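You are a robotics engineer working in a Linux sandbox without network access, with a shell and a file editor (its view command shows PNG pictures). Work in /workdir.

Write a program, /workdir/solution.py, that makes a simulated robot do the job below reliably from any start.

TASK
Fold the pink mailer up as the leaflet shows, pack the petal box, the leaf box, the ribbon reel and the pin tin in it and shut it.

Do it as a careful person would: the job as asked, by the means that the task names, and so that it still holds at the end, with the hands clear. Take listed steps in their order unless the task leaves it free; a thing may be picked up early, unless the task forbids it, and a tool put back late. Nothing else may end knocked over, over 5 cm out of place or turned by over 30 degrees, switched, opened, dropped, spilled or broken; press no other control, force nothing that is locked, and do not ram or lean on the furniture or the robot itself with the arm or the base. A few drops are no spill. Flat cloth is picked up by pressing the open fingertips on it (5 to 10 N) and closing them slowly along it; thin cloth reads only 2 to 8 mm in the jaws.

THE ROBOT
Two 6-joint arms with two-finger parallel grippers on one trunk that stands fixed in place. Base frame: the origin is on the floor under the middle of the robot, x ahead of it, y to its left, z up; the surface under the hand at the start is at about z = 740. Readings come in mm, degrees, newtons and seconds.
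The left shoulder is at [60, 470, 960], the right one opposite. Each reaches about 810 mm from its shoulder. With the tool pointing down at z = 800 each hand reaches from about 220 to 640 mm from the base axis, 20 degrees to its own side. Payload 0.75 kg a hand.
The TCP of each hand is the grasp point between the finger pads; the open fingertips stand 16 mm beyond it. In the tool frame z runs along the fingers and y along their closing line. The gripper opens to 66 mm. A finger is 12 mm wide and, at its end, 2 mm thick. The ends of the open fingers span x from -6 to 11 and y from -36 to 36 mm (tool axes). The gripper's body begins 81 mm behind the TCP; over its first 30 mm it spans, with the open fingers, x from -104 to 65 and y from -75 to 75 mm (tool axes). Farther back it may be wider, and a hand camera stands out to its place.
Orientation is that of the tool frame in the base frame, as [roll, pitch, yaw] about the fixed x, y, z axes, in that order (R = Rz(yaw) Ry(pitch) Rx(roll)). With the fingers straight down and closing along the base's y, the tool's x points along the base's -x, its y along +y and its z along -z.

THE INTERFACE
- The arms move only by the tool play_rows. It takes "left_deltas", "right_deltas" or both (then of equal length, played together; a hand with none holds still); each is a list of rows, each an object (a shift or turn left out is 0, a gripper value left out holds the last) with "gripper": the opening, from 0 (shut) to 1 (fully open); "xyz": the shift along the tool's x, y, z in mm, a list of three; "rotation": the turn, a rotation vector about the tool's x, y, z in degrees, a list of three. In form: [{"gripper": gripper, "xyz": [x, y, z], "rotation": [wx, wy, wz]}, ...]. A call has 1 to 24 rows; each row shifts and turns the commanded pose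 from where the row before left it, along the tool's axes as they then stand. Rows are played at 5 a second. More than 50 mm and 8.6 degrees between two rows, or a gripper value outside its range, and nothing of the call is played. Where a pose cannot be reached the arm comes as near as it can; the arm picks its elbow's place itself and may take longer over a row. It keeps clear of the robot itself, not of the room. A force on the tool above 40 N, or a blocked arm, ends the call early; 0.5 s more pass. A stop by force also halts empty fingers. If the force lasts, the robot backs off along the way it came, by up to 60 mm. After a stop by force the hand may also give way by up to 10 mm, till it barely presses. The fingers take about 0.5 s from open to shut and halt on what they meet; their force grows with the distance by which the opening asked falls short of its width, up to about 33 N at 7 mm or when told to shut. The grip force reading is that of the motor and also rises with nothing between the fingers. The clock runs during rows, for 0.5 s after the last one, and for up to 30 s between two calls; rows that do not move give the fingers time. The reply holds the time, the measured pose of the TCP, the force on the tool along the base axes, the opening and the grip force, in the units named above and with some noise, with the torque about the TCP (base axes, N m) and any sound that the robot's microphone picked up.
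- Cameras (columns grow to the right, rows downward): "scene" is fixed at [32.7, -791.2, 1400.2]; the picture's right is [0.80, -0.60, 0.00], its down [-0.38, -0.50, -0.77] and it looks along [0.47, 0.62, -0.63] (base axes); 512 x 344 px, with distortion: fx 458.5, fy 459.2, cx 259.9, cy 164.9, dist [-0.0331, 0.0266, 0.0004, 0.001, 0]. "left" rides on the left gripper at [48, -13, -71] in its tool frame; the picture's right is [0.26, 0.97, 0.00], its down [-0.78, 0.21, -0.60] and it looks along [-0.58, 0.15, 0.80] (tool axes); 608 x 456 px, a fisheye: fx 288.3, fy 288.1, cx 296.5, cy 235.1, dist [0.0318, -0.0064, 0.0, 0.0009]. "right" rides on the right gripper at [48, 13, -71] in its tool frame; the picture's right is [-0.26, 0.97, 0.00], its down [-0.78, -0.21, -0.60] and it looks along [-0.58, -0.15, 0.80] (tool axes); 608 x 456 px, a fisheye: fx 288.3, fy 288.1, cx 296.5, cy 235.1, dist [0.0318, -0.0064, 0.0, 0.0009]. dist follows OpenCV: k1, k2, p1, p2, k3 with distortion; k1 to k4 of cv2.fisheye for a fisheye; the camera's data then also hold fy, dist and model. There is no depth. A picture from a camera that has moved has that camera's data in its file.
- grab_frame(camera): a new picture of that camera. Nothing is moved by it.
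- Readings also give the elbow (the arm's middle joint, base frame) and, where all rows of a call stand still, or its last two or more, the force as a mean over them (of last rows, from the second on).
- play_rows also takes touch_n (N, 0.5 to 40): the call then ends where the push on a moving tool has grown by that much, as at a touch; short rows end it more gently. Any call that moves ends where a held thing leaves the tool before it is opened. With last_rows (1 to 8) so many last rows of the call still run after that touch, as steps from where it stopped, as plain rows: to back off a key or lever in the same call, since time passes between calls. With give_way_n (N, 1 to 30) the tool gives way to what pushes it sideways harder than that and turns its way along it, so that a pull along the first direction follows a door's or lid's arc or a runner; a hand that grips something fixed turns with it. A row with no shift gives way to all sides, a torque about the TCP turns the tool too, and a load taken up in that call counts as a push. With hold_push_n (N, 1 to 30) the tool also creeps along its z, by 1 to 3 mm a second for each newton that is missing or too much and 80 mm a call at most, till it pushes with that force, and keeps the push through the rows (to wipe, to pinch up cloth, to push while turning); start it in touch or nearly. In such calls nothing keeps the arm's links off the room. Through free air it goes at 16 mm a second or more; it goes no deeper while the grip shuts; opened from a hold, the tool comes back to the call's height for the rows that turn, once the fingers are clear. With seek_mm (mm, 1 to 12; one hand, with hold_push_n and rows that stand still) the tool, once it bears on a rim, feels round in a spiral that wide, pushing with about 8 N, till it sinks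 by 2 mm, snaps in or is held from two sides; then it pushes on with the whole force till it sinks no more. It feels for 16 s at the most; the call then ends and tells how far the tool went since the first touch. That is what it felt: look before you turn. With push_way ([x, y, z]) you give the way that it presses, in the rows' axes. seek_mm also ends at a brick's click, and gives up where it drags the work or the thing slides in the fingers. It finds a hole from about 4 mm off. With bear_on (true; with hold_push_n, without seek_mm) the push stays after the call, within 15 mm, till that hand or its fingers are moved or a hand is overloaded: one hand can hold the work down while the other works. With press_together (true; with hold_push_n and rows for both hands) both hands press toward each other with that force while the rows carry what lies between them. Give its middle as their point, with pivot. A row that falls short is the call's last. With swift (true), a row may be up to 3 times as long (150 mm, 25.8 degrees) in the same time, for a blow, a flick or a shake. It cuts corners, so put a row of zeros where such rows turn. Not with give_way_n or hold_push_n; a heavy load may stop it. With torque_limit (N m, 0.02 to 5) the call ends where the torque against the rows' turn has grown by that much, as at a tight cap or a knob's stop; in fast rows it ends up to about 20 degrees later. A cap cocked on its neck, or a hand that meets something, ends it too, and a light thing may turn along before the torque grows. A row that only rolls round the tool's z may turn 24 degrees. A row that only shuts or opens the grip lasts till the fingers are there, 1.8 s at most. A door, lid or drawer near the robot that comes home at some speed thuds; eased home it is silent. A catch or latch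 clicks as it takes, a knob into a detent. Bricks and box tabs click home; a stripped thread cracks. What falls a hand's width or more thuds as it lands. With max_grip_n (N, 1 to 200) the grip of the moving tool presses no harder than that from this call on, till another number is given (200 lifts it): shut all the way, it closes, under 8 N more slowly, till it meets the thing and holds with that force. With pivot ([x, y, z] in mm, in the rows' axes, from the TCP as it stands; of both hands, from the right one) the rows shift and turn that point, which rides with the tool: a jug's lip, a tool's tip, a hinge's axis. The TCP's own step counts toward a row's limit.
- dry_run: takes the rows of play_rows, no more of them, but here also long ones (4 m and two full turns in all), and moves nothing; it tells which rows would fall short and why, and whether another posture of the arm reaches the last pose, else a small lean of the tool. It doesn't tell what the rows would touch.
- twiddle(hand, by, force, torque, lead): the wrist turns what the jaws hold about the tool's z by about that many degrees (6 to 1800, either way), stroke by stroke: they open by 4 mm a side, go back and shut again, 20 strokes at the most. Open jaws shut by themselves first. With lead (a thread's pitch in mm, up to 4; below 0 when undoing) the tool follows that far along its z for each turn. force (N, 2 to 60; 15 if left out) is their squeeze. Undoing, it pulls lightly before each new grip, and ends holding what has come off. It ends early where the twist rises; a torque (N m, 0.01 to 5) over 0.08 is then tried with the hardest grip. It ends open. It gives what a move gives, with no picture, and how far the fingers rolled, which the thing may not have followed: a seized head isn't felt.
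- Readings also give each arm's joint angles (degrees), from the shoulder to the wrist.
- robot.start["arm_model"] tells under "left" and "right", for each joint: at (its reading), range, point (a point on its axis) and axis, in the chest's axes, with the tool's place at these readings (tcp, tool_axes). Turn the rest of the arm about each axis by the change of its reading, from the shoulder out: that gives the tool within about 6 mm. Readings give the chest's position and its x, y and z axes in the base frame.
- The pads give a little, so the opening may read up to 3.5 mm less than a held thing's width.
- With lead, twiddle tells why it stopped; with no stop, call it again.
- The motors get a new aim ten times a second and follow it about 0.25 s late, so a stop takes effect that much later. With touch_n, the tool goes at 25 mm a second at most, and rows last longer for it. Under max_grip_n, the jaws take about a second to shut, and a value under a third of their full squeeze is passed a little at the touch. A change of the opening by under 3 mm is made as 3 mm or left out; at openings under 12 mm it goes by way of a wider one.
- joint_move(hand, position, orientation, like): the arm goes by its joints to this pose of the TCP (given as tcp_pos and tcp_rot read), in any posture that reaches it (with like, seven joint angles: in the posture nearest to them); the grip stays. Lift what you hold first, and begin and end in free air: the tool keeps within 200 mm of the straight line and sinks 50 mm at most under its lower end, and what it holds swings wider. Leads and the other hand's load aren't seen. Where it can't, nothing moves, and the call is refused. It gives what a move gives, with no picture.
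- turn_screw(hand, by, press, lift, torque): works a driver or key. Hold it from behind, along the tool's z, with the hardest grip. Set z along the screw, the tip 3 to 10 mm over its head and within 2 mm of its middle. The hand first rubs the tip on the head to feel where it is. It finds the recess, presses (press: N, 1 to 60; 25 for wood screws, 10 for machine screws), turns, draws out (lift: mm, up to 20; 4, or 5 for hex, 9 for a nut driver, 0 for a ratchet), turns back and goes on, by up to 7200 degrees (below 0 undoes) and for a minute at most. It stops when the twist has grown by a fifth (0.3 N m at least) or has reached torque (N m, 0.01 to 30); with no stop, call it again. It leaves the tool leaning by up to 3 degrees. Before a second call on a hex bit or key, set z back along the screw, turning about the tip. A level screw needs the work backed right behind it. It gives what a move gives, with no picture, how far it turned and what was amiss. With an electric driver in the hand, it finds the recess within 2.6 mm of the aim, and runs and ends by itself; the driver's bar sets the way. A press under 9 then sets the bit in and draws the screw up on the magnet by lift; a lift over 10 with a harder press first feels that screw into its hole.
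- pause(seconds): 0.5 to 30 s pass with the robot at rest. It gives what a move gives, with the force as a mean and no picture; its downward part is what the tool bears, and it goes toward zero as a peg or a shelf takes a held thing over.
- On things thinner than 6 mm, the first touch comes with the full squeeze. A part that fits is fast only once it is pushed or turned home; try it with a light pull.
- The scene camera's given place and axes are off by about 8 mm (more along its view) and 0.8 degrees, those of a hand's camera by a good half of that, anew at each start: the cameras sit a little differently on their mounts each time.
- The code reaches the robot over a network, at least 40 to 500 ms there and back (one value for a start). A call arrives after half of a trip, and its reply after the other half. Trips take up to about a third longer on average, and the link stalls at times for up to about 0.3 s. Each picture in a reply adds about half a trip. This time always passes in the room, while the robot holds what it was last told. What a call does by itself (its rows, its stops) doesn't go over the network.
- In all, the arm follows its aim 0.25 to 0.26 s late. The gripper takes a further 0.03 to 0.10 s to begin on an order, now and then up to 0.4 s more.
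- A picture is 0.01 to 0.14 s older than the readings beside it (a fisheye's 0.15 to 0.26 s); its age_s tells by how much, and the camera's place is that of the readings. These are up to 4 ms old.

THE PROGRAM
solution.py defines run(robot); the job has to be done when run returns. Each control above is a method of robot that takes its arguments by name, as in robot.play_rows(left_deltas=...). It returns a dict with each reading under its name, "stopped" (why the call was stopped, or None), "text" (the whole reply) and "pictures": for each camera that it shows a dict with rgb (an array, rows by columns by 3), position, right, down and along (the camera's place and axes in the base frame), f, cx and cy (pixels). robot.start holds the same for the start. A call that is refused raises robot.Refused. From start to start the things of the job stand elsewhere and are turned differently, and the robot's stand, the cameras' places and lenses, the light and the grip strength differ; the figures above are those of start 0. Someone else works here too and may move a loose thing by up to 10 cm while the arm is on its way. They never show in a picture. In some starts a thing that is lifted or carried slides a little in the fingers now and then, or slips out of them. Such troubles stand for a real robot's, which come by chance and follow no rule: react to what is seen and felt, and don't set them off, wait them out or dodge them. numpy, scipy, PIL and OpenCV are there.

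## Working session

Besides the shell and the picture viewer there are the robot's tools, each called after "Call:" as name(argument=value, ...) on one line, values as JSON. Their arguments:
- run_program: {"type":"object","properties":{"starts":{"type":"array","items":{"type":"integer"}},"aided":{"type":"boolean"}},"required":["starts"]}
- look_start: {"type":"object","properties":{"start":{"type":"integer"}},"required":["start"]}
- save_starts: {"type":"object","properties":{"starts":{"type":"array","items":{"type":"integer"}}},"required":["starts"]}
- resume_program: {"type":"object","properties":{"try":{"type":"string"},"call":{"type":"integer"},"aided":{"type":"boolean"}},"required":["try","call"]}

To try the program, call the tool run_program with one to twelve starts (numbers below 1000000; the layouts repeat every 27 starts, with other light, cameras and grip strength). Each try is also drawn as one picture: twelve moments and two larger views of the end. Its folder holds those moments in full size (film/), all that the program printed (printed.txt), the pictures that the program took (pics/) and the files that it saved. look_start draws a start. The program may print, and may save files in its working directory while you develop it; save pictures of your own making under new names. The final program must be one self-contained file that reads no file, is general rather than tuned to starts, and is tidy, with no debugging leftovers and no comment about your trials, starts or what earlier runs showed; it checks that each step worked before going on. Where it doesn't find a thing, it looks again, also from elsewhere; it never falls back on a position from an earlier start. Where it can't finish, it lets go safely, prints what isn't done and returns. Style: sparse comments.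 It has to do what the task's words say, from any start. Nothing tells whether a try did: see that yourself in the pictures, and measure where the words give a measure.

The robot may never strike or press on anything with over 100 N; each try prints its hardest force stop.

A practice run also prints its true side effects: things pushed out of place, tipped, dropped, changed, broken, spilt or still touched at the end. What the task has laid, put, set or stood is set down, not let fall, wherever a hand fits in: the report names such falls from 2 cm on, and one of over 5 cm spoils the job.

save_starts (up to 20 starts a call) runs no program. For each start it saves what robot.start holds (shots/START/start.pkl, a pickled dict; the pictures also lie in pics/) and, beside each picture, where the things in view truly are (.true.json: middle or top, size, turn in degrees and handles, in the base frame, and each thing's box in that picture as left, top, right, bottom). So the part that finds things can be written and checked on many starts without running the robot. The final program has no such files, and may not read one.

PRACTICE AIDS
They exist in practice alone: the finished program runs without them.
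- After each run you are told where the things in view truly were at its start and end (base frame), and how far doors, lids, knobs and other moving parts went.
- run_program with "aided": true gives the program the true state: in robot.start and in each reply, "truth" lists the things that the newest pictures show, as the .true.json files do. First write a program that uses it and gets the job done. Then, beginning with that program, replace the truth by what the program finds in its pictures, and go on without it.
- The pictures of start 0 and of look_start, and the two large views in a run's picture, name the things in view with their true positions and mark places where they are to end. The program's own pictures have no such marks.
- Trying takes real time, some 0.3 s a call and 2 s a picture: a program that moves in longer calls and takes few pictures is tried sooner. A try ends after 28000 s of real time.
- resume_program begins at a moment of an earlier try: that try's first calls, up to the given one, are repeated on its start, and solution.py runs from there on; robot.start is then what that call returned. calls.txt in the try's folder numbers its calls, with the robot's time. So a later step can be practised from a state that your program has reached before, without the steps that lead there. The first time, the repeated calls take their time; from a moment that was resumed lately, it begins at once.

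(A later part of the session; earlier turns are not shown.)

```bash
cd /workdir; cat src/a_math.py src/b_arms.py
```

```text
"""Folds the pink mailer, packs the four things in it and shuts it. Lengths in mm, angles in degrees."""
import cv2
import numpy as np
from scipy.ndimage import gaussian_filter1d, map_coordinates
from scipy.optimize import least_squares
from scipy.spatial import ConvexHull
from scipy.spatial.transform import Rotation

EX, EY, EZ = np.eye(3)
HANDS = ('left', 'right')
SIDE = {'left': 1.0, 'right': -1.0}
TABLE = 740.0


class Failed(Exception):
    pass


def vec(*v):
    return np.array(v, float)


def norm(v):
    return float(np.linalg.norm(v))


def unit(v):
    return np.asarray(v, float) / norm(v)


def sin(a):
    return np.sin(np.radians(a))


def cos(a):
    return np.cos(np.radians(a))


def wrap(a, period=360):
    return (a + period / 2) % period - period / 2


def heading(v):
    return float(np.degrees(np.arctan2(v[1], v[0])))


def rot_x(a):
    c, s = cos(a), sin(a)
    return np.array([[1, 0, 0], [0, c, -s], [0, s, c]])


def rot_y(a):
    c, s = cos(a), sin(a)
    return np.array([[c, 0, s], [0, 1, 0], [-s, 0, c]])


def rot_z(a):
    c, s = cos(a), sin(a)
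    return np.array([[c, -s, 0], [s, c, 0], [0, 0, 1]])


def rot(v):
    return cv2.Rodrigues(np.radians(np.asarray(v, float)))[0]


def rotvec(R):
    return Rotation.from_matrix(R).as_rotvec(degrees=True)


def frame(z, x=None, y=None):
    z = unit(z)
    y = unit(np.cross(z, x)) if y is None else unit(np.cross(z, np.cross(y, z)))
    return np.stack([np.cross(y, z), y, z], 1)


def blend(a, b, t):
    return a[0] + (b[0] - a[0]) * t, a[1] @ rot(rotvec(a[1].T @ b[1]) * t)


# ---------------------------------------------------------------- kinematics

UPPER = vec(59.55, 0, 300)
FOREARM, WRIST_TO_TCP = 300.0, 199.7
LOW = vec(-175, -104, 2, -175, -105, -175)
HIGH = vec(175, 70, 178, 175, 126, 175)
TOOL = rot_y(90)


def shoulder(hand):
    return vec(60, 470 * SIDE[hand], 960)


def chain(hand, q):
    m, base = -SIDE[hand], shoulder(hand)
    waist = rot_z(m * q[0])
    elbow = base + waist @ rot_y(q[1]) @ UPPER
    fore = waist @ rot_y(q[1] + q[2] - 90)
    wrist = elbow + fore[:, 0] * FOREARM
    rolled = fore @ rot_x(m * q[3])
    bent = rolled @ rot_y(q[4])
    R = bent @ rot_x(m * q[5]) @ TOOL
    axes = np.array([m * EZ, waist[:, 1], waist[:, 1], m * fore[:, 0], rolled[:, 1], m * bent[:, 0]])
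    return wrist + R[:, 2] * WRIST_TO_TCP, R, axes, np.array([base, base, elbow, wrist, wrist, wrist])


def forward(hand, q):
    return chain(hand, q)[:2]


def jacobian(hand, q, point=None):
    p, _, axes, points = chain(hand, q)
    return np.vstack([np.cross(axes, (p if point is None else point) - points).T, axes.T])


def inverse(hand, p, R, near=None):
    m, w = -SIDE[hand], p - R[:, 2] * WRIST_TO_TCP - shoulder(hand)
    upper, lean = norm(UPPER), heading(UPPER[[2, 0]])
    c = (w @ w - upper ** 2 - FOREARM ** 2) / (2 * upper * FOREARM)
    if abs(c) > 1:
        return None
    bend = np.degrees(np.arccos(c))
    lift = heading([w[2], norm(w[:2])]) - heading([upper + FOREARM * c, FOREARM * sin(bend)]) - lean
    M = (rot_z(heading(w)) @ rot_y(lift + bend + lean - 90)).T @ R @ TOOL.T
    q = vec(m * heading(w), lift, bend + lean, m * heading([-M[2, 0], M[1, 0]]),
            np.degrees(np.arccos(np.clip(M[0, 0], -1, 1))), m * heading([M[0, 2], M[0, 1]]))
    if near is None:
        return q
    both = [q, q * [1, 1, 1, 1, -1, 1] + [0, 0, 0, 180, 0, 180]]
    for s in both:
        s[[3, 5]] = near[[3, 5]] + wrap(s[[3, 5]] - near[[3, 5]])
    return min(both, key=lambda s: np.abs(s - near)[3:].sum())


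# ---------------------------------------------------------------- cameras

class Camera:
    def __init__(self, picture):
        self.rgb = np.ascontiguousarray(picture['rgb'][..., :3])
        self.p = np.array(picture['position'], float)
        u, _, v = np.linalg.svd(np.stack([picture['right'], picture['down'], picture['along']], 1))
        self.R = u @ v
        self.f = vec(picture['f'], picture.get('fy', picture['f']))
        self.c = vec(picture['cx'], picture['cy'])
        self.k = np.array(picture.get('dist', [0] * 5), float)
        self.fisheye = picture.get('model') == 'fisheye'
        self.size = vec(self.rgb.shape[1], self.rgb.shape[0])

    def project(self, points):
        X, k = (points - self.p) @ self.R, self.k
        r = np.hypot(X[..., 0], X[..., 1]) + 1e-9
        if self.fisheye:
            t = np.arctan2(r, X[..., 2])
            u = np.minimum(t * t, 2.5)
            return X[..., :2] * (t * (1 + u * (k[0] + u * (k[1] + u * (k[2] + u * k[3])))) / r)[..., None] * self.f + self.c
        z = np.maximum(X[..., 2], r * 0.7)
        x, y = X[..., 0] / z, X[..., 1] / z
        u = x * x + y * y
        g = 1 + u * (k[0] + u * (k[1] + u * k[4]))
        return np.stack([x * g + 2 * k[2] * x * y + k[3] * (u + 2 * x * x),
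                         y * g + k[2] * (u + 2 * y * y) + 2 * k[3] * x * y], -1) * self.f + self.c

    def ray(self, pixels):
        d, k = (np.asarray(pixels, float) - self.c) / self.f, self.k
        t = r = np.linalg.norm(d, axis=-1) + 1e-9
        for _ in range(8):
            u = t * t
            t = r / (1 + u * (k[0] + u * (k[1] + u * (k[2] + u * k[3] if self.fisheye else k[4]))))
        a = t if self.fisheye else np.arctan(t)
        return np.concatenate([d * (np.sin(a) / r)[..., None], np.cos(a)[..., None]], -1) @ self.R.T

    def on_plane(self, pixels, z):
        d = self.ray(pixels)
        return self.p + d * ((z - self.p[2]) / np.minimum(d[..., 2], -1e-3))[..., None]


# ---------------------------------------------------------------- arms

TIP = vec(3.4, 0, 16)
OPEN = 66.0
STIFFNESS = vec(60, 265, 227, 10, 37, 10.4)


def read_pose(reply, hand):
    return vec(*reply[hand + '_tcp_pos']), Rotation.from_euler('xyz', reply[hand + '_tcp_rot'], degrees=True).as_matrix()


class Droop:
    """Learns how far each joint rests from its command: a constant, gravity, friction and a local remainder."""

    def __init__(self):
        self.x = np.array([[0] * 6, [0, 0.6, 0.4, 0, 0, 0], [0.3, 0.47, 0.33, 0.2, 0.05, 0.2], [0] * 6], float).T
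        self.P = np.array([np.diag(vec(0.15, a, 0.15, 0.12) ** 2) for a in (0.01, 0.2, 0.25, 1, 0.6, 1)])

    @staticmethod
    def terms(hand, q, lag):
        p, R = forward(hand, q)
        lever = -jacobian(hand, q, p + R @ vec(-20, 0, -110))[2] / 300
        return np.stack([np.ones(6), lever, -lag, np.ones(6)], 1)

    def forget(self, turn):
        keep = np.exp(-np.abs(turn).max() / 10)
        self.x[:, 3] *= keep
        self.P[:, 3] *= keep
        self.P[:, :, 3] *= keep
        self.P[:, 3, 3] += (1 - keep ** 2) * 0.12 ** 2

    def learn(self, terms, miss, valid):
        for j in np.flatnonzero(valid & (np.abs(miss) < 1.5)):
            self.P[j, 3, 3] += 0.05 ** 2
            gain = self.P[j] @ terms[j] / (terms[j] @ self.P[j] @ terms[j] + 0.05 ** 2)
            self.x[j] += gain * miss[j]
            self.P[j] -= np.outer(gain, terms[j] @ self.P[j])


class Arm:
    """One arm. Its poses are those of the point between the fingertips, corrected by the calibration."""

    def __init__(self, hand, start):
        self.hand, self.side = hand, SIDE[hand]
        self.offset = np.zeros(6)
        self.read(start)
        camera = Camera(start['pictures'][hand])
        p, R = self.reading
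        self.mount = R.T @ (camera.p - p), R.T @ camera.R
        self.droop = Droop()
        self.grip = self.width
        self.anchor(self.reading)

    def read(self, reply):
        self.reading = read_pose(reply, self.hand)
        rough = np.delete(np.array(reply[self.hand + '_joint angles'], float), 2)
        p, R = forward(self.hand, rough)
        J = jacobian(self.hand, rough) * np.r_[[np.pi / 180] * 3, 1, 1, 1][:, None]
        weight = vec(10, 10, 10, 25, 25, 25)
        miss = np.r_[self.reading[0] - p, rotvec(self.reading[1] @ R.T)]
        A = J * weight[:, None]
        self.q = rough + np.linalg.solve(A.T @ A + np.eye(6) * 25 ** 2, A.T @ (miss * weight))
        self.width = reply[self.hand + '_grip_width']
        self.force = vec(*reply[self.hand + '_ft_force'])

    def anchor(self, pose):
        self.command = pose
        self.aim = self.q.copy()
        self.lag = np.zeros(6)
        self.push = np.zeros(3)
        self.lever = 0.0

    def sag(self, q):
        return (Droop.terms(self.hand, q, self.lag) * self.droop.x).sum(1)

    def learn(self, before):
        miss = self.q - self.aim
        dragged = ((self.q - before) * self.lag > 0.06) | (miss * self.lag < 0)
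        self.droop.learn(Droop.terms(self.hand, self.aim, self.lag), miss, dragged & (np.abs(self.lag) > 0.95))

    def pose_at(self, q):
        p, R = forward(self.hand, q + self.offset)
        return p + R @ TIP, R

    def pose(self):
        return self.pose_at(self.q)

    def target(self):
        return self.pose_at(self.aim)

    def joints_for(self, p, R, near=None):
        q = inverse(self.hand, p - R @ TIP, R, None if near is None else near + self.offset)
        if q is None:
            return None
        q = q - self.offset
        return q if (q > LOW + 3).all() and (q < HIGH - 3).all() and q[2] > 22 else None

    def place_camera(self, camera, q):
        p, R = forward(self.hand, q + self.offset)
        camera.p, camera.R = p + R @ self.mount[0], R @ self.mount[1]

    def command_for(self, q, push):
        """The pose to ask for to get to joints q: ahead of them by the joints' friction and by the push wanted."""
        self.lag = np.clip(self.lag + (q - self.aim) / 0.12, -1, 1)
        self.droop.forget(q - self.aim)
        self.aim, self.push = q, push
        p, R = self.pose_at(q)
        torque = jacobian(self.hand, q, p + R[:, 1] * self.lever)[:3].T @ push / 1000
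        return forward(self.hand, q - self.sag(q) + np.degrees(torque / STIFFNESS))

    def row(self, pose, grip):
        (p0, R0), (p, R) = self.command, pose
        row = {'xyz': (R0.T @ (p - p0)).tolist(), 'rotation': rotvec(R0.T @ R).tolist()}
        if abs(grip - self.grip) > 0.01:
            row['gripper'] = float(np.clip(grip / OPEN, 0, 1))
        self.command, self.grip = pose, grip
        return row

    def line(self, poses, speed=100, grip=None, push=None):
        """Steps of 0.2 s along straight lines through the poses."""
        steps, q, a = [], self.aim, self.target()
        for b in poses:
            b = np.asarray(b[0], float), a[1] if b[1] is None else b[1]
            n = max(norm(b[0] - a[0]) / (0.2 * speed), norm(rotvec(a[1].T @ b[1])) / min(6.5, 1.5 + 0.05 * speed))
            n, t = max(1, int(np.ceil(n - 0.01))), 0.0
            while t < 1 - 1e-6:
                dt = min(1 / n, 1 - t)
                while True:
                    new = self.joints_for(*blend(a, b, t + dt), q)
                    if new is None:
                        raise Failed(f'the {self.hand} arm cannot reach {np.round(b[0])}')
                    if np.abs(new - q).max() < 11 or dt < 0.02 / n:
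                        break
                    dt /= 2
                q, t = new, t + dt
                steps.append(q)
            a = b
        last = ([self.aim] + steps)[-2]
        if np.abs(q - last).max() > 0.5:
            steps[-1:] = [last + (q - last) * t for t in (0.6, 0.88, 1)]
        return self.dress(steps, grip, push)

    def swing(self, goal, speed=150, grip=None):
        """Steps along a straight line in the joints."""
        path = [self.pose_at(self.aim + (goal - self.aim) * t) for t in np.linspace(0, 1, 13)]
        n = max(max(norm(b[0] - a[0]) / (0.2 * speed), norm(rotvec(a[1].T @ b[1])) / 6.5) for a, b in zip(path, path[1:]))
        n = max(1, int(np.ceil(max(n * 12, np.abs(goal - self.aim).max() / 10))))
        share = np.r_[np.arange(1, n), n - 0.4, n - 0.12, n] / n
        return self.dress([self.aim + (goal - self.aim) * t for t in share], grip, None)

    def dress(self, steps, grip, push):
        push = self.push if push is None else np.asarray(push, float)
        return [(q, self.grip if grip is None else grip, self.push + (push - self.push) * (i + 1) / len(steps))
                for i, q in enumerate(steps)]

    def stay(self, n=1, grip=None, push=None):
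        return self.dress([self.aim] * n, grip, push)


class Body:
    """Both arms and the cameras."""

    def __init__(self, robot):
        self.robot = robot
        self.arms = {hand: Arm(hand, robot.start) for hand in HANDS}
        self.left, self.right = self.arms['left'], self.arms['right']
        self.reply = robot.start

    def take(self, reply):
        self.reply = reply
        for arm in self.arms.values():
            arm.read(reply)

    def jump(self, arm, q):
        p, R = forward(arm.hand, q)
        angles = Rotation.from_matrix(R).as_euler('xyz', degrees=True)
        self.take(self.robot.joint_move(hand=arm.hand, position=p.tolist(), orientation=angles.tolist(),
                                        like=np.insert(q, 2, 0).tolist()))
        arm.anchor((p, R))

    def play(self, plans, rest=0, free=False, **options):
        """Plays the arms' steps together. False if the robot ended the move early."""
        rows, before = {arm: [] for arm in plans}, {arm: arm.q for arm in plans}
        for i in range(max(len(steps) for steps in plans.values()) + rest):
            steps = {arm: steps[min(i, len(steps) - 1)] for arm, steps in plans.items()}
            legs = {arm: (arm.command, arm.command_for(q, push)) for arm, (q, _, push) in steps.items()}
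            parts = 1 + int(max(max(norm(b[0] - a[0]) / 49, norm(rotvec(a[1].T @ b[1])) / 8.4) for a, b in legs.values()))
            for arm, (a, b) in legs.items():
                rows[arm] += [arm.row(blend(a, b, (k + 1) / parts), steps[arm][1]) for k in range(parts)]
        for first in range(0, max(map(len, rows.values())), 24):
            self.take(self.robot.play_rows(**{arm.hand + '_deltas': r[first:first + 24] for arm, r in rows.items()}, **options))
            if self.reply['stopped'] or any('out of reach' in key for key in self.reply):
                print('STOP', self.reply['stopped'], [(k, v) for k, v in self.reply.items() if 'out of reach' in k])
                for arm in plans:
                    arm.anchor(arm.reading)
                return False
        for arm in plans if free else ():
            arm.learn(before[arm])
        return True

    def move(self, arm, p, R=None, speed=100, grip=None, push=None, **options):
        return self.play({arm: arm.line([(p, R)], speed, grip, push)}, **options)

    def settle(self, *arms, within=1.2, tries=4):
        """Works off what the joints' friction has left of the way to the target."""
        for _ in range(tries):
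            plans = {}
            for arm in arms:
                if norm(arm.pose()[0] - arm.target()[0]) < within:
                    continue
                miss = arm.aim - arm.q
                lever = np.linalg.norm(jacobian(arm.hand, arm.q)[:3], axis=0) * np.pi / 180
                off = np.abs(miss) * np.maximum(lever, 1) > 0.4 * within
                arm.lag = np.where(off, np.sign(miss), arm.lag)
                plans[arm] = arm.stay(1)
            if not plans:
                break
            self.play(plans, free=True)

    def picture(self, name):
        camera = Camera(self.robot.grab_frame(camera=name)['pictures'][name])
        if name in self.arms:
            camera.arm, camera.q = self.arms[name], self.arms[name].q.copy()
            camera.arm.place_camera(camera, camera.q)
        return camera
```

```bash
cd /workdir; cat src/c_model.py src/d_calib.py
```

```text
# ---------------------------------------------------------------- the mailer

# The mailer's frame: origin in the middle of the floor, x to the right, y toward the lid, z up.
CARD = 2.8
HALF_L, HALF_W, EAR_X, WALL_H, LID_L, WING_X = 88.3, 54.5, 85.0, 52.8, 105.4, 77.3


def mirrored(points):
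    return [(-x, y) for x, y in reversed(points)]


def make_panels():
    """Name: parent, a point and the axis of its crease, outline on the flat blank, cut edges."""
    notch = [(10.3 * cos(a), -107.7 + 10.3 * sin(a)) for a in (180, 135, 90, 45, 0)]
    flap = [(72.6, 212.7), (72.6, 240), (70.1, 249), (63, 256.9), (52, 260.5)]
    slots = [edge for x in (-81.8, 81.8) for y in (-28.6, 28.6) for edge in (
        [(x - 2.2, y - 10.5), (x - 2.2, y + 10.5)], [(x + 2.2, y + 10.5), (x + 2.2, y - 10.5)],
        [(x + 1.5, y - 11.4), (x - 1.5, y - 11.4)], [(x - 1.5, y + 11.4), (x + 1.5, y + 11.4)])]
    rim = [(-85, -107.7)] + notch + [(85, -107.7)]
    panels = {
        'floor': (None, None, None, [(-88.3, -54.5), (88.3, -54.5), (88.3, 54.5), (-88.3, 54.5)], slots),
        'front': ('floor', (0, -54.5), -EX, rim + [(85, -54.5), (-85, -54.5)], [rim]),
        'back': ('floor', (0, 54.5), EX, [(-85, 54.5), (85, 54.5), (85, 107.3), (-85, 107.3)], []),
        'lid': ('back', (0, 107.3), EX, [(-77.3, 107.3), (77.3, 107.3), (77.3, 212.7), (-77.3, 212.7)], []),
        'flap': ('lid', (0, 212.7), EX, flap + mirrored(flap), [flap + mirrored(flap)])}
    ear = [(85, 58), (131, 58), (135.5, 62), (135.5, 89.5), (110, 104), (85, 105.4)]
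    front_ear = [(x, -y) for x, y in reversed(ear)]
    wing = [(77.3, 108.5), (84, 111), (91.6, 115), (100.1, 122.4), (110, 135), (121, 154), (121.1, 191.5), (77.3, 206.7)]
    outer = [(88.3, -56), (141.4, -56), (141.4, 56), (88.3, 56)]
    inner = [(148.1, -51.7), (199.4, -48.9), (199.4, 48.9), (148.1, 51.7)]
    for name, parent, x, outline, cuts in (
            ('front ear', 'front', 85, front_ear, [front_ear]),
            ('back ear', 'back', 85, ear, [ear]),
            ('wing', 'lid', 77.3, wing, [wing[1:]]),
            ('outer', 'floor', 88.3, outer, [outer[:2], outer[2:]]),
            ('top', 'outer', 141.4, [(141.4, -52), (148.1, -51.7), (148.1, 51.7), (141.4, 52)], []),
            ('inner', 'top', 148.1, inner, [inner[:2] + [(199.4, -41)], [(199.4, -15), (199.4, 15)], [(199.4, 41)] + inner[2:]])):
        own = parent in ('outer', 'top')
        panels['right ' + name] = ('right ' * own + parent, (x, 0), -EY, outline, cuts)
        panels['left ' + name] = ('left ' * own + parent, (-x, 0), EY, mirrored(outline), [mirrored(c) for c in cuts])
    return panels


def edge_samples(cuts, spacing=4.0):
    points, normals = [], []
    for cut in cuts:
        for a, b in zip(np.array(cut[:-1], float), np.array(cut[1:], float)):
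            n, t = max(1, int(norm(b - a) / spacing)), unit(b - a)
            points += [np.r_[a + (b - a) * (i + 0.5) / n, 0] for i in range(n)]
            normals += [vec(t[1], -t[0], 0)] * n
    return np.reshape(points, (-1, 3)), np.reshape(normals, (-1, 3))


PANELS = make_panels()
CREASES = [name for name in PANELS if name != 'floor']
EDGES = {name: edge_samples(panel[4]) for name, panel in PANELS.items()}
FLAT_POINTS, FLAT_NORMALS = (np.concatenate([e[i] for e in EDGES.values()]) for i in (0, 1))


class Mailer:
    def __init__(self, x, y, yaw):
        self.state = dict.fromkeys(CREASES, 0.0)
        self.state.update(x=x, y=y, yaw=yaw)

    def frames(self, **changes):
        """For each panel, the turn and shift that take it from the flat blank to where it is."""
        s = {**self.state, **changes}
        out = {'floor': (rot_z(s['yaw']), vec(s['x'], s['y'], TABLE + CARD / 2))}
        for name in CREASES:
            parent, point, axis = PANELS[name][:3]
            R, p = out[parent]
            turn, point = rot(axis * s[name]), vec(*point, 0)
            out[name] = R @ turn, p + R @ (point - turn @ point)
        return out

    @property
    def R(self):
        return rot_z(self.state['yaw'])

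    def at(self, x, y, z=0.0):
        """The world's point for a point in the mailer's frame; z counts from the table."""
        return self.R @ vec(x, y, z) + vec(self.state['x'], self.state['y'], TABLE)

    def local(self, p):
        return (p - self.at(0, 0)) @ self.R


# ---------------------------------------------------------------- edges in pictures

def prepare(camera):
    if hasattr(camera, 'pink'):
        return
    rgb = camera.rgb.astype(np.float32)
    camera.light = rgb.sum(-1)
    camera.pink = np.maximum(rgb[..., 0] - rgb[..., 1], 0)
    dark = (cv2.blur(camera.light, (3, 3)) < 130).astype(np.uint8)
    camera.hidden = cv2.dilate(cv2.erode(dark, np.ones((13, 13))), np.ones((19, 19)))


def find_edges(camera, points, tangents, normals, reach):
    """Searches across each projected edge point for the place where pink ends."""
    prepare(camera)
    uv = camera.project(points)
    t = camera.project(points + tangents) - uv
    n = np.stack([t[:, 1], -t[:, 0]], 1) / (np.linalg.norm(t, axis=1)[:, None] + 1e-9)
    n *= np.sign(((camera.project(points + normals) - uv) * n).sum(1))[:, None]
    s = np.arange(-reach - 4, reach + 4.01, 0.5)
    grid = (uv[:, None] + n[:, None] * s[None, :, None]).transpose(2, 0, 1)[::-1]
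    pink, light = (map_coordinates(image, grid, order=1) for image in (camera.pink, camera.light))
    drop = -gaussian_filter1d(pink, 1.5, axis=1, order=1)
    k = (drop * np.exp(-0.5 * (s / (0.9 * reach)) ** 2))[:, 6:-6].argmax(1) + 6
    i = np.arange(len(points))
    before, peak, after = drop[i, k - 1], drop[i, k], drop[i, k + 1]
    found = uv + n * (s[k] + 0.5 * np.clip((before - after) / (2 * (before - 2 * peak + after) - 1e-9), -1, 1))[:, None]
    ok = (pink[i, k - 5] > 0.06 * light[i, k - 5]) & (peak > 1.5) & (peak >= np.maximum(before, after))
    ok &= np.minimum(pink[i, k + 2], pink[i, k + 5]) < 0.55 * pink[i, k - 5]
    ok &= (found > 4).all(1) & (found < camera.size - 5).all(1)
    ok &= map_coordinates(camera.hidden, found.T[::-1], order=0, cval=1) == 0
    return found, n, ok


def flat_edges(state):
    R = rot_z(state[2])
    normals = FLAT_NORMALS @ R.T
    return FLAT_POINTS @ R.T + vec(state[0], state[1], TABLE + CARD), np.cross(EZ, normals), normals


def solve(residuals, x, prior, spread, scale, rounds=4):
    """Robust least squares with a Gaussian prior; gives the solution, its residuals and its covariance."""
    x = x.copy()
    for _ in range(rounds):
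        r = residuals(x)
        J = np.stack([(residuals(x + 0.02 * e) - r) / 0.02 for e in np.eye(len(x))], 1)
        step = np.zeros(len(x))
        for _ in range(3):
            w = 1 / (scale ** 2 + (r + J @ step) ** 2)
            H = J.T @ (J * w[:, None]) + np.diag(spread ** -2.0)
            step = -np.linalg.solve(H, J.T @ (w * r) + (x - prior) / spread ** 2)
        x += step
        if np.abs(step).max() < 0.3:
            break
    return x, residuals(x), np.linalg.inv(H)


# ---------------------------------------------------------------- finding the blank, calibrating the arms

def pink_mask(rgb):
    r, g, b = cv2.blur(rgb.astype(np.float32), (3, 3)).transpose(2, 0, 1)
    light = r + g + b
    return (r - g > 0.055 * light) & (g > 0.45 * r) & (b > 0.82 * g) & (light > 130)


def green_mask(rgb):
    r, g, b = cv2.blur(rgb.astype(np.float32), (3, 3)).transpose(2, 0, 1)
    return (g - r > 0.02 * (r + g + b)) & (g > b)


def top_view(camera, image, xs, ys, z=TABLE):
    X, Y = np.meshgrid(xs, ys, indexing='ij')
    uv = camera.project(np.stack([X, Y, np.full_like(X, z)], -1)).astype(np.float32)
    return cv2.remap(image, uv[..., 0], uv[..., 1], cv2.INTER_LINEAR)


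def match_blank(cameras, yaws, middle, reach, cell=5.0):
    """The place and turn at which the flat blank best covers pink and leaves the table green."""
    half = int(300 / cell)
    xs, ys = (c + cell * np.arange(-half - int(reach / cell), half + int(reach / cell) + 1) for c in middle[:2])
    evidence = sum(top_view(c, pink_mask(c.rgb).astype(np.float32) - green_mask(c.rgb), xs, ys) for c in cameras)
    best = (-np.inf,)
    for yaw in yaws:
        shape = np.zeros((2 * half + 1, 2 * half + 1), np.uint8)
        for panel in PANELS.values():
            corners = np.array(panel[3]) @ rot_z(yaw)[:2, :2].T / cell + half
            cv2.fillPoly(shape, [np.round(corners[:, ::-1] * 16).astype(np.int32)], 1, shift=4)
        shape = 2.0 * shape - cv2.dilate(shape, np.ones((9, 9)))
        _, score, _, (j, i) = cv2.minMaxLoc(cv2.matchTemplate(evidence, shape.astype(np.float32), cv2.TM_CCORR))
        best = max(best, (score * cell ** 2, xs[i + half], ys[j + half], float(yaw)))
    return best[0], vec(*best[1:])


def align_camera(camera, blank):
    """Finds the flat blank's edges in one picture by moving the camera freely until they fit."""
    _, seen = match_blank([camera], blank[2] + np.arange(-18, 19, 2), blank, 60, 4.0)
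    turn = rot_z(blank[2] - seen[2])
    p = turn @ (camera.p - vec(*seen[:2], 0)) + vec(*blank[:2], 0)
    R, x = turn @ camera.R, np.zeros(6)
    camera.p, camera.R = p, R
    points, tangents, normals = flat_edges(blank)
    for reach in (30, 20, 12, 8, 5, 3):
        found, n, ok = find_edges(camera, points, tangents, normals, reach)

        def residuals(x):
            camera.p, camera.R = p + x[:3], rot(x[3:]) @ R
            return ((camera.project(points[ok]) - found[ok]) * n[ok]).sum(1)

        if ok.sum() < 50:
            return False
        x, r, _ = solve(residuals, x, np.zeros(6), vec(15, 15, 15, 4, 4, 4), reach / 6)
    good = np.abs(r) < 1
    keep = np.flatnonzero(ok)[good]
    camera.matches = keep, found[keep], n[keep]
    return good.mean() > 0.8 and good.sum() > 60


def finger_edges(width):
    """Points, tangents and inward points along the open fingers' outlines, in the tool's frame."""
    lines = (((-1.5, 0, 16.1), (-23.0, 5.9, -44.1), np.linspace(0.03, 1, 14)),
             ((8.3, 2.3, 16.1), (16.5, 19.4, -24.1), np.linspace(0.05, 1, 14)),
             ((-1.5, 0, 16.1), (8.3, 0, 16.1), np.linspace(0.2, 0.8, 5)))
    rows = []
    for mirror in (vec(1, 1, 1), vec(1, -1, 1)):
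        for a, b, shares in lines:
            a, b, inside = ((vec(*v) + EY * width / 2) * mirror for v in (a, b, (4, 3, -4)))
            t = unit(b - a)
            rows += [(p, t, inside + t * ((p - inside) @ t)) for p in a + (b - a) * shares[:, None]]
    return np.array(rows).transpose(1, 0, 2)


def fit_mount(arm, cameras):
    """Where the hand's camera really sits, from how it sees the hand's own fingers."""
    (p, R), x = arm.mount, np.zeros(6)
    points, tangents, inside = finger_edges(arm.width)
    camera, i = cameras[0], np.arange(len(points))
    for other in cameras:
        prepare(other)
    light = np.mean([other.light for other in cameras], 0)

    def seen(x, points):
        camera.p, camera.R = p + x[:3], rot(x[3:]) @ R
        return camera.project(points)

    for reach in (50, 40, 25, 15, 8, 4, 3):
        uv = seen(x, points)
        t = seen(x, points + tangents) - uv
        n = np.stack([t[:, 1], -t[:, 0]], 1) / np.linalg.norm(t, axis=1)[:, None]
        n *= np.sign(((uv - seen(x, inside)) * n).sum(1))[:, None]
        s = np.arange(-reach - 3, reach + 3.01, 0.5)
        v = map_coordinates(light, (uv[:, None] + n[:, None] * s[None, :, None]).transpose(2, 0, 1)[::-1], order=1, mode='nearest')
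        rise = gaussian_filter1d(v, 1.5, axis=1, order=1)
        k = (rise / (np.roll(v, 5, 1) + 30) * np.exp(-0.5 * (s / reach) ** 2))[:, 6:-6].argmax(1) + 6
        k += np.stack([rise[i, k + j] for j in range(-2, 3)], 1).argmax(1) - 2
        before, peak, after = rise[i, k - 1], rise[i, k], rise[i, k + 1]
        found = uv + n * (s[k] + 0.5 * np.clip((before - after) / (2 * (before - 2 * peak + after) - 1e-9), -1, 1))[:, None]
        x, r, _ = solve(lambda x: ((seen(x, points) - found) * n).sum(1)[peak > 5] / 2, x, np.zeros(6),
                        vec(4, 4, 5, 0.3, 0.3, 0.3), reach / 10)
    arm.mount = p + x[:3], rot(x[3:]) @ R
    return float(np.median(np.abs(r)) * 2)


def fit_arms(arms, cameras, blank, mounts):
    """Joint offsets, camera mounts and the blank's place from the edges found in all pictures."""
    def residuals(x):
        for arm, mount, own in zip(arms, mounts, (x[3:15], x[15:])):
            arm.offset = own[:6].copy()
            arm.mount = mount[0] + own[6:9], rot(own[9:]) @ mount[1]
        points, out = flat_edges(x[:3])[0], []
        for camera in cameras:
            camera.arm.place_camera(camera, camera.q)
            keep, found, n = camera.matches
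            out.append(((camera.project(points[keep]) - found) * n).sum(1) / 6)
        return np.concatenate(out)

    prior = np.r_[blank, np.zeros(24)]
    spread = np.r_[30, 30, 5, [1, 1, 1, 3, 3, 6, 0.3, 0.3, 0.3, 0.25, 0.25, 0.25] * 2]
    x = prior
    for scale in (3, 0.6, 0.2):
        x, r, _ = solve(residuals, x, prior, spread, scale, 6)
    return x[:3], float(np.median(np.abs(r)) * 6)
```

```bash
cd /workdir; cat src/e_space.py src/g_moves.py src/h_folds.py exp/dev.py exp/cal.py exp/job0.py
```

```text
# ---------------------------------------------------------------- room for the hands

PLATE_X, PLATE_Z = 185.0, 875.0


def box_corners(xs, ys, zs):
    return np.array([(x, y, z) for x in xs for y in ys for z in zs], float) - TIP


def solid(corners):
    return corners, np.unique(ConvexHull(corners).equations.round(4), axis=0)


FINGER = np.array([(-1.5, 0, 16), (8.3, 0, 16), (-1.5, 2.3, 16), (8.3, 2.3, 16), (-31, 8, -65), (-31, 30, -65),
                   (28, 6, -45), (28, 26, -45), (-31, 8, -81), (28, 8, -81), (-31, 32, -81), (28, 32, -81)]) - TIP
FINGERS = solid(FINGER), solid(FINGER * (1, -1, 1))
CASING = [solid(box_corners(*spans)) for spans in (
    ((-40, 32), (-75, 75), (-81, -125)), ((-122, -40), (-24, 24), (-87, -153)),
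    ((32, 67), (-28, 28), (-78, -112)), ((-42, 42), (-45, 45), (-125, -235)))]


def casing_points():
    steps = np.linspace(0, 1, 6)
    weights = np.array([[a * b * c for a in (1 - u, u) for b in (1 - v, v) for c in (1 - w, w)]
                        for u in steps for v in steps for w in steps if {u, v, w} & {0, 1}])
    return np.concatenate([weights @ corners for corners, _ in CASING])


CASING_POINTS = casing_points()


def hand_points(pose, width):
    finger = np.concatenate([FINGER, (FINGER[:4] + FINGER[8:]) / 2, (3 * FINGER[:4] + FINGER[8:]) / 4]) + EY * width / 2
    return np.concatenate([CASING_POINTS, finger, finger * (1, -1, 1)]) @ pose[1].T + pose[0]


def gaps(pose, width, points):
    """About how far the points are from the fingers and from the rest of the hand."""
    local = (points - pose[0]) @ pose[1]
    local = local[np.abs(local - (0, 0, -120)).max(1) < 170]

    def gap(planes, points):
        return (points @ planes[:, :3].T + planes[:, 3]).max(1).min(initial=50)

    return (min(gap(planes, local - EY * s * width / 2) for (_, planes), s in zip(FINGERS, (1, -1))),
            min(gap(planes, local) for _, planes in CASING))


def panel_points(outline, spacing=8.0):
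    outline = np.array(outline, np.float32)
    low, high = outline.min(0), outline.max(0)
    grid = [(x, y) for x in np.arange(low[0] + 3, high[0], spacing) for y in np.arange(low[1] + 3, high[1], spacing)]
    inside = [(x, y, 0) for x, y in grid if cv2.pointPolygonTest(outline, (float(x), float(y)), False) > 0]
    return np.concatenate([inside, edge_samples([list(outline) + [outline[0]]], spacing / 2)[0]])


SURFACES = {name: panel_points(panel[3]) for name, panel in PANELS.items()}


def mailer_points(mailer, without=(), **changes):
    return np.concatenate([SURFACES[name] @ R.T + p for name, (R, p) in mailer.frames(**changes).items() if name not in without])


def plate_gap(arm, q, width):
    points = hand_points((forward(arm.hand, q)[0], forward(arm.hand, q)[1]), width) + forward(arm.hand, q)[1] @ TIP
    return np.maximum(points[:, 0] - PLATE_X, points[:, 2] - PLATE_Z).min()


def leaning(toward, angle, camera):
    """The tool pointing down, its wrist leaning toward one direction and its camera on the side of another."""
    return frame(-unit(toward) * sin(angle) - EZ * cos(angle), x=camera)


# ---------------------------------------------------------------- moving about

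class Mover:
    """Takes the hands from place to place, clear of the mailer, the things, the leaflet and each other."""

    def __init__(self, robot):
        self.body = Body(robot)
        self.arms = self.left, self.right = self.body.left, self.body.right
        self.mailer = None
        self.things = {}
        self.table_edge, self.leaflet = 250.0, 540.0

    def other(self, arm):
        return self.right if arm is self.left else self.left

    def obstacles(self, arm):
        other = self.other(arm)
        return (mailer_points(self.mailer) if self.mailer else np.zeros((0, 3))), hand_points(other.pose(), other.width)

    def room(self, arm, q, width, obstacles):
        """The least room that the hand has in this posture, beyond the margins that it needs."""
        pose = arm.pose_at(q)
        points = hand_points(pose, width)
        height = points[:, 2] - TABLE
        return min(min(gaps(pose, width, obstacles[0])) - 6, min(gaps(pose, width, obstacles[1])) - 20,
                   height.min() - 30, plate_gap(arm, q, width) - 5, (self.leaflet + 0.55 * height - points[:, 0]).min() - 15)

    def home(self, arm):
        return arm.joints_for(vec(310, 370 * arm.side, 950), frame(-EZ, x=-EX))

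    def route(self, arm, goal, width):
        """Postures to swing through on the way to the goal."""
        obstacles, start = self.obstacles(arm), arm.aim
        width = max(width, arm.width)

        def room(a, b):
            n = 2 + int(np.abs(b - a).max() / 4)
            return min(self.room(arm, a + (b - a) * t, width, obstacles) for t in np.linspace(0, 1, n))

        def exits(q):
            p, R = arm.pose_at(q)
            found = [arm.joints_for(p + shift, R, q) for shift in (
                EZ * 50, -R[:, 2] * 70 + EZ * 20, vec(0, 90 * arm.side, 70), vec(-20, 170 * arm.side, 90), EZ * 150)]
            return [f for f in found if f is not None]

        need = min(0, self.room(arm, start, width, obstacles), self.room(arm, goal, width, obstacles)) - 1
        if room(start, goal) >= need:
            return [goal]
        outs = [[]] + [[q] for q in exits(start) if room(start, q) >= need]
        ins = [[]] + [[q] for q in exits(goal) if room(q, goal) >= need]
        for via in ([], [self.home(arm)]):
            for a, b in sorted(((a, b) for a in range(len(outs)) for b in range(len(ins))), key=sum):
                middle = ([start] + outs[a])[-1:] + via + (ins[b] + [goal])[:1]
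                if all(room(u, v) >= need for u, v in zip(middle, middle[1:])):
                    return outs[a] + via + ins[b] + [goal]
        raise Failed(f'the {arm.hand} hand finds no clear way')

    def swing(self, arm, goal, grip=None):
        grip = arm.grip if grip is None else grip
        for q in self.route(arm, goal, grip):
            if not self.body.play({arm: arm.swing(q, 200, grip)}, free=True):
                raise Failed(f'the {arm.hand} hand was stopped on its way')

    def travel(self, arm, p, R, grip=None):
        q = arm.joints_for(p, R)
        if q is None:
            raise Failed(f'the {arm.hand} arm cannot reach {np.round(p)}')
        self.swing(arm, q, grip)

    def park(self, arm):
        self.swing(arm, self.home(arm))

    def withdraw(self, arm, shift, grip=None):
        self.body.play({arm: arm.stay(2, push=np.zeros(3), grip=grip)})
        self.body.move(arm, arm.target()[0] + shift, speed=80)

    def press(self, arm, p, R, force, above=45):
        """Sets the shut fingertips on a point and leans on it."""
        self.travel(arm, p + EZ * above, R, 0)
        self.body.move(arm, p + EZ * 8, speed=80, free=True)
        self.body.settle(arm, within=2)
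        self.body.play({arm: arm.line([(p - EZ, R)], 25, push=-EZ * min(force, 3))})
        self.body.play({arm: arm.stay(3, push=-EZ * force)})


# ---------------------------------------------------------------- folding

class Crease:
    """The plane across a crease at one place along it. Angles count from the panel's flat position."""

    def __init__(self, mailer, name, along, camera=1):
        parent, point, axis = PANELS[name][:3]
        R, p = mailer.frames()[parent]
        self.origin = R @ (vec(*point, 0) + np.abs(axis) * along) + p
        self.axis, self.up = R @ axis, R[:, 2]
        self.out = np.cross(self.up, self.axis)
        self.camera = self.axis * camera

    def ray(self, angle):
        return self.out * cos(angle) + self.up * sin(angle)

    def at(self, angle, radius, under=0.0):
        return self.origin + self.ray(angle) * radius + self.ray(angle - 90) * under

    def plane(self, p):
        return vec((p - self.origin) @ self.out, (p - self.origin) @ self.up)

    def tool(self, angle):
        return frame(-self.ray(angle), x=self.camera)

    def outer_finger(self, p, angle, width):
        """The pose, with the wrist toward that angle, that has the outer fingertip at p."""
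        return p + self.ray(angle + 90) * width / 2, self.tool(angle)


def ease(arm, poses, width=OPEN):
    """How far the arm stays from its limits along these poses; below zero it cannot follow them."""
    least, q = 40.0, None
    for pose in poses:
        q = arm.joints_for(*pose, q)
        if q is None:
            return -50.0
        least = min(least, (q - LOW).min() - 8, (HIGH - q).min() - 8, q[2] - 30, q[4] - 14, plate_gap(arm, q, width))
    return least


# ---- development harness
import pickle, base64, zlib
np.set_printoptions(precision=1, suppress=True, linewidth=200)
class Counted:
    def __init__(s, robot, n=0):
        s._r=robot; s.n=n; s.start=robot.start; s.Refused=robot.Refused; s.truth={}; s.note(robot.start); s.log=[]
    def note(s, r):
        for t in r.get('truth') or []: s.truth[t['name'].replace('pink mailer ','')]=t
    def __getattr__(s, name):
        if name.startswith('_'): raise AttributeError(name)
        def call(**kw):
            r=getattr(s._r,name)(**kw); s.n+=1; s.note(r)
            extra={k:v for k,v in r.items() if not k.startswith(('left','right','chest')) and k not in ('stopped','text','time_s','truth','pictures','taken','stops so far')}
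            if extra: print('   [%d]'%s.n, extra)
            return r
        return call
SHORT={'front wall':'F','back wall':'B','lid':'L','tuck flap':'T'}
for _s in HANDS:
    for _k,_v in {'front ear':'fe','back ear':'be','outer wall':'o','wall top':'t','inner wall':'i','lid wing':'w'}.items(): SHORT[_s+' '+_k]=_s[0].upper()+_v
def tline(body):
    T=body.robot.truth; now={t['name'].replace('pink mailer ','') for t in body.reply.get('truth') or []}
    m=T.get('pink mailer')
    return ('' if m is None else "M%.0f,%.0f,%.0f %.0f t%.0f "%(*m['centre'],m['yaw'],m['tilt']))+' '.join("%s=%.1f"%(v,T[k]["now"]) for k,v in SHORT.items() if k in now and abs(T[k]['now'])>0.6)
def show(body, arm, tag='', m=None):
    p,R=arm.pose(); t,Rt=arm.target()
    f=(lambda v:v) if m is None else (lambda v:v@m.R)
    print(f"[{body.robot.n}] {tag} {arm.hand[0]} p",p if m is None else m.local(p),'e',f(p-t),'F',f(arm.force),'w',arm.width,'|',tline(body))
def save(name, body, *rest):
    r=body.robot; reply=body.reply; body.robot=None; body.reply=None
    pickle.dump((r.n,r.truth,body,rest),open(f'ck_{name}.pkl','wb')); body.robot=r; body.reply=reply; print('checkpoint',name,'call',r.n)
class _U(pickle.Unpickler):
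    def find_class(s, mod, name):
        return globals()[name] if name in ('Body','Arm','Mailer','Job','Camera','Thing','Droop','Mover') else super().find_class(mod,name)
def restore(robot):
    import io
    n,truth,body,rest=_U(io.BytesIO(zlib.decompress(base64.b64decode(CK)))).load()
    body.robot=Counted(robot,n); body.robot.truth={**truth,**body.robot.truth}; body.reply=robot.start
    if 'left_tcp_pos' in robot.start: body.take(robot.start)
    return (body,)+tuple(rest)
import sys as _sys, types as _types
_m=_sys.modules.setdefault('devmod',_types.ModuleType('devmod'))
for _c in ('Body','Arm','Mailer','Job','Camera','Thing','Droop','Mover'):
    if _c in globals(): globals()[_c].__module__='devmod'; setattr(_m,_c,globals()[_c])
DOWN=frame(-EZ,x=-EX)
def calibrate(body):
    arms=[body.left,body.right]
    for a in arms: body.jump(a,a.joints_for(vec(300,380*a.side,980),DOWN))
    sc,blank=match_blank([body.picture('scene')],range(-180,180,4),(350,0),200)
    C=[]
    for a in arms:
        s=a.side; y=blank[1]*0.5; own=[]
        for p,z,x in [([380,30*s,880],[0.2,-0.3*s,-1],[-1,0,0]),([330,0,850],[0.2,-0.3*s,-1],[-1,s,0]),([320,20*s,815],[0.0,-0.7*s,-1],[0,s,0]),([300,50*s,830],[0,0,-1],[1,s,0]),([290,50*s,830],[-0.25,0,-1],[-1,0,0]),
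                      ([330,120*s,810],[0,0.1*s,-1],[-1,-0.6*s,0]),([370,80*s,830],[0.6,0,-1],[-1,0,0])]:
            q=a.joints_for(vec(*p)+y*EY,frame(z,x=x))
            if q is None: print('skip',p); continue
            body.play({a:a.swing(q,200)},rest=1,free=True)
            own.append(body.picture(a.hand))
        print('mount res',fit_mount(a,own))
        for c in own:
            a.place_camera(c,c.q)
            if align_camera(c,blank): C.append(c)
        body.play({a:a.swing(a.joints_for(vec(300,380*a.side,940),DOWN),200)},free=True)
    mounts=[a.mount for a in arms]
    blank,res=fit_arms(arms,C,blank,mounts); np.set_printoptions(precision=2); print('blank',blank,res,len(C),[(a.offset,a.mount[0]-m[0]) for a,m in zip(arms,mounts)])
    np.set_printoptions(precision=1); pickle.dump((C,blank,mounts),open('calpics.pkl','wb')) if False else 0
    return Mailer(*blank)
SIZES={'petal box':(70,48,18),'leaf box':(66,36,17),'ribbon reel':(50,50,18),'pin tin':(43,43,17)}
LONG={'front':'front wall','back':'back wall','lid':'lid','flap':'tuck flap'}
for _s in HANDS:
    for _k,_v in {'front ear':'front ear','back ear':'back ear','outer':'outer wall','top':'wall top','inner':'inner wall','wing':'lid wing'}.items(): LONG[_s+' '+_k]=_s+' '+_v
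class Job(Mover):
    def sync(s,bias=(2,0,-0.3)):
        T=s.body.robot.truth; t=T['pink mailer']
        s.mailer.state.update(x=t['centre'][0]+bias[0],y=t['centre'][1]+bias[1],yaw=t['yaw']+bias[2])
        for k,v in LONG.items():
            if v in T: s.mailer.state[k]=T[v]['now']
    def carry(s,arm,name,to,yaw):
        b=s.body; t=b.robot.truth[name]; p=vec(t['centre'][0]+2,t['centre'][1],TABLE+5); w=SIZES[name][1]
        a=t['yaw'] if 'box' in name else 180
        best=min((a,a+180),key=lambda a:abs(arm.joints_for(p,frame(-EZ,x=[cos(a),sin(a),0]))[5]))
        R=frame(-EZ,x=[cos(best),sin(best),0]); s.travel(arm,p+EZ*50,R,66); b.move(arm,p+EZ*20,free=True); b.settle(arm); b.move(arm,p,speed=40)
        b.play({arm:arm.stay(3,grip=0)},max_grip_n=8); show(b,arm,'grasp'); print(b.reply[arm.hand+'_grasp_force'])
        b.move(arm,p+EZ*50); s.travel(arm,vec(*to,TABLE+55),R); b.move(arm,vec(*to,TABLE+12)); b.move(arm,vec(*to,TABLE+3),speed=20)
        b.play({arm:arm.stay(3,grip=66)},max_grip_n=200); b.move(arm,vec(*to,TABLE+60))
    def drag(s,pl,pr,goal,f=5):
        b,m=s.body,s.mailer; a0=vec(*[m.state[k] for k in ('x','y','yaw')]); pts={s.left:pl,s.right:pr}
        Rs={a:leaning(EY*a.side,25,-EX) for a in s.arms}
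        for a in s.arms: s.press(a,m.at(*pts[a],3),Rs[a],f); show(b,a,'press',m)
        n=12; plans={a:[] for a in s.arms}
        for a in s.arms: plans[a]=a.line([(Mailer(*(a0+(vec(*goal)-a0)*(i+1)/n)).at(*pts[a],2),Rs[a]) for i in range(n)],1000)
        b.play({a:[x for x in plans[a][:n] for _ in (0,1)]+plans[a][n:] for a in s.arms})
        for a in s.arms: show(b,a,'dragged')
        b.play({a:a.stay(2,push=[0,0,0]) for a in s.arms}); b.play({a:a.line([(a.target()[0]+EZ*50,None)]) for a in s.arms})
def adopt(body,m):
    j=Job.__new__(Job); j.body=body; j.arms=j.left,j.right=body.left,body.right; j.mailer=m; j.things={}; j.table_edge=195; j.leaflet=650
    return j
```

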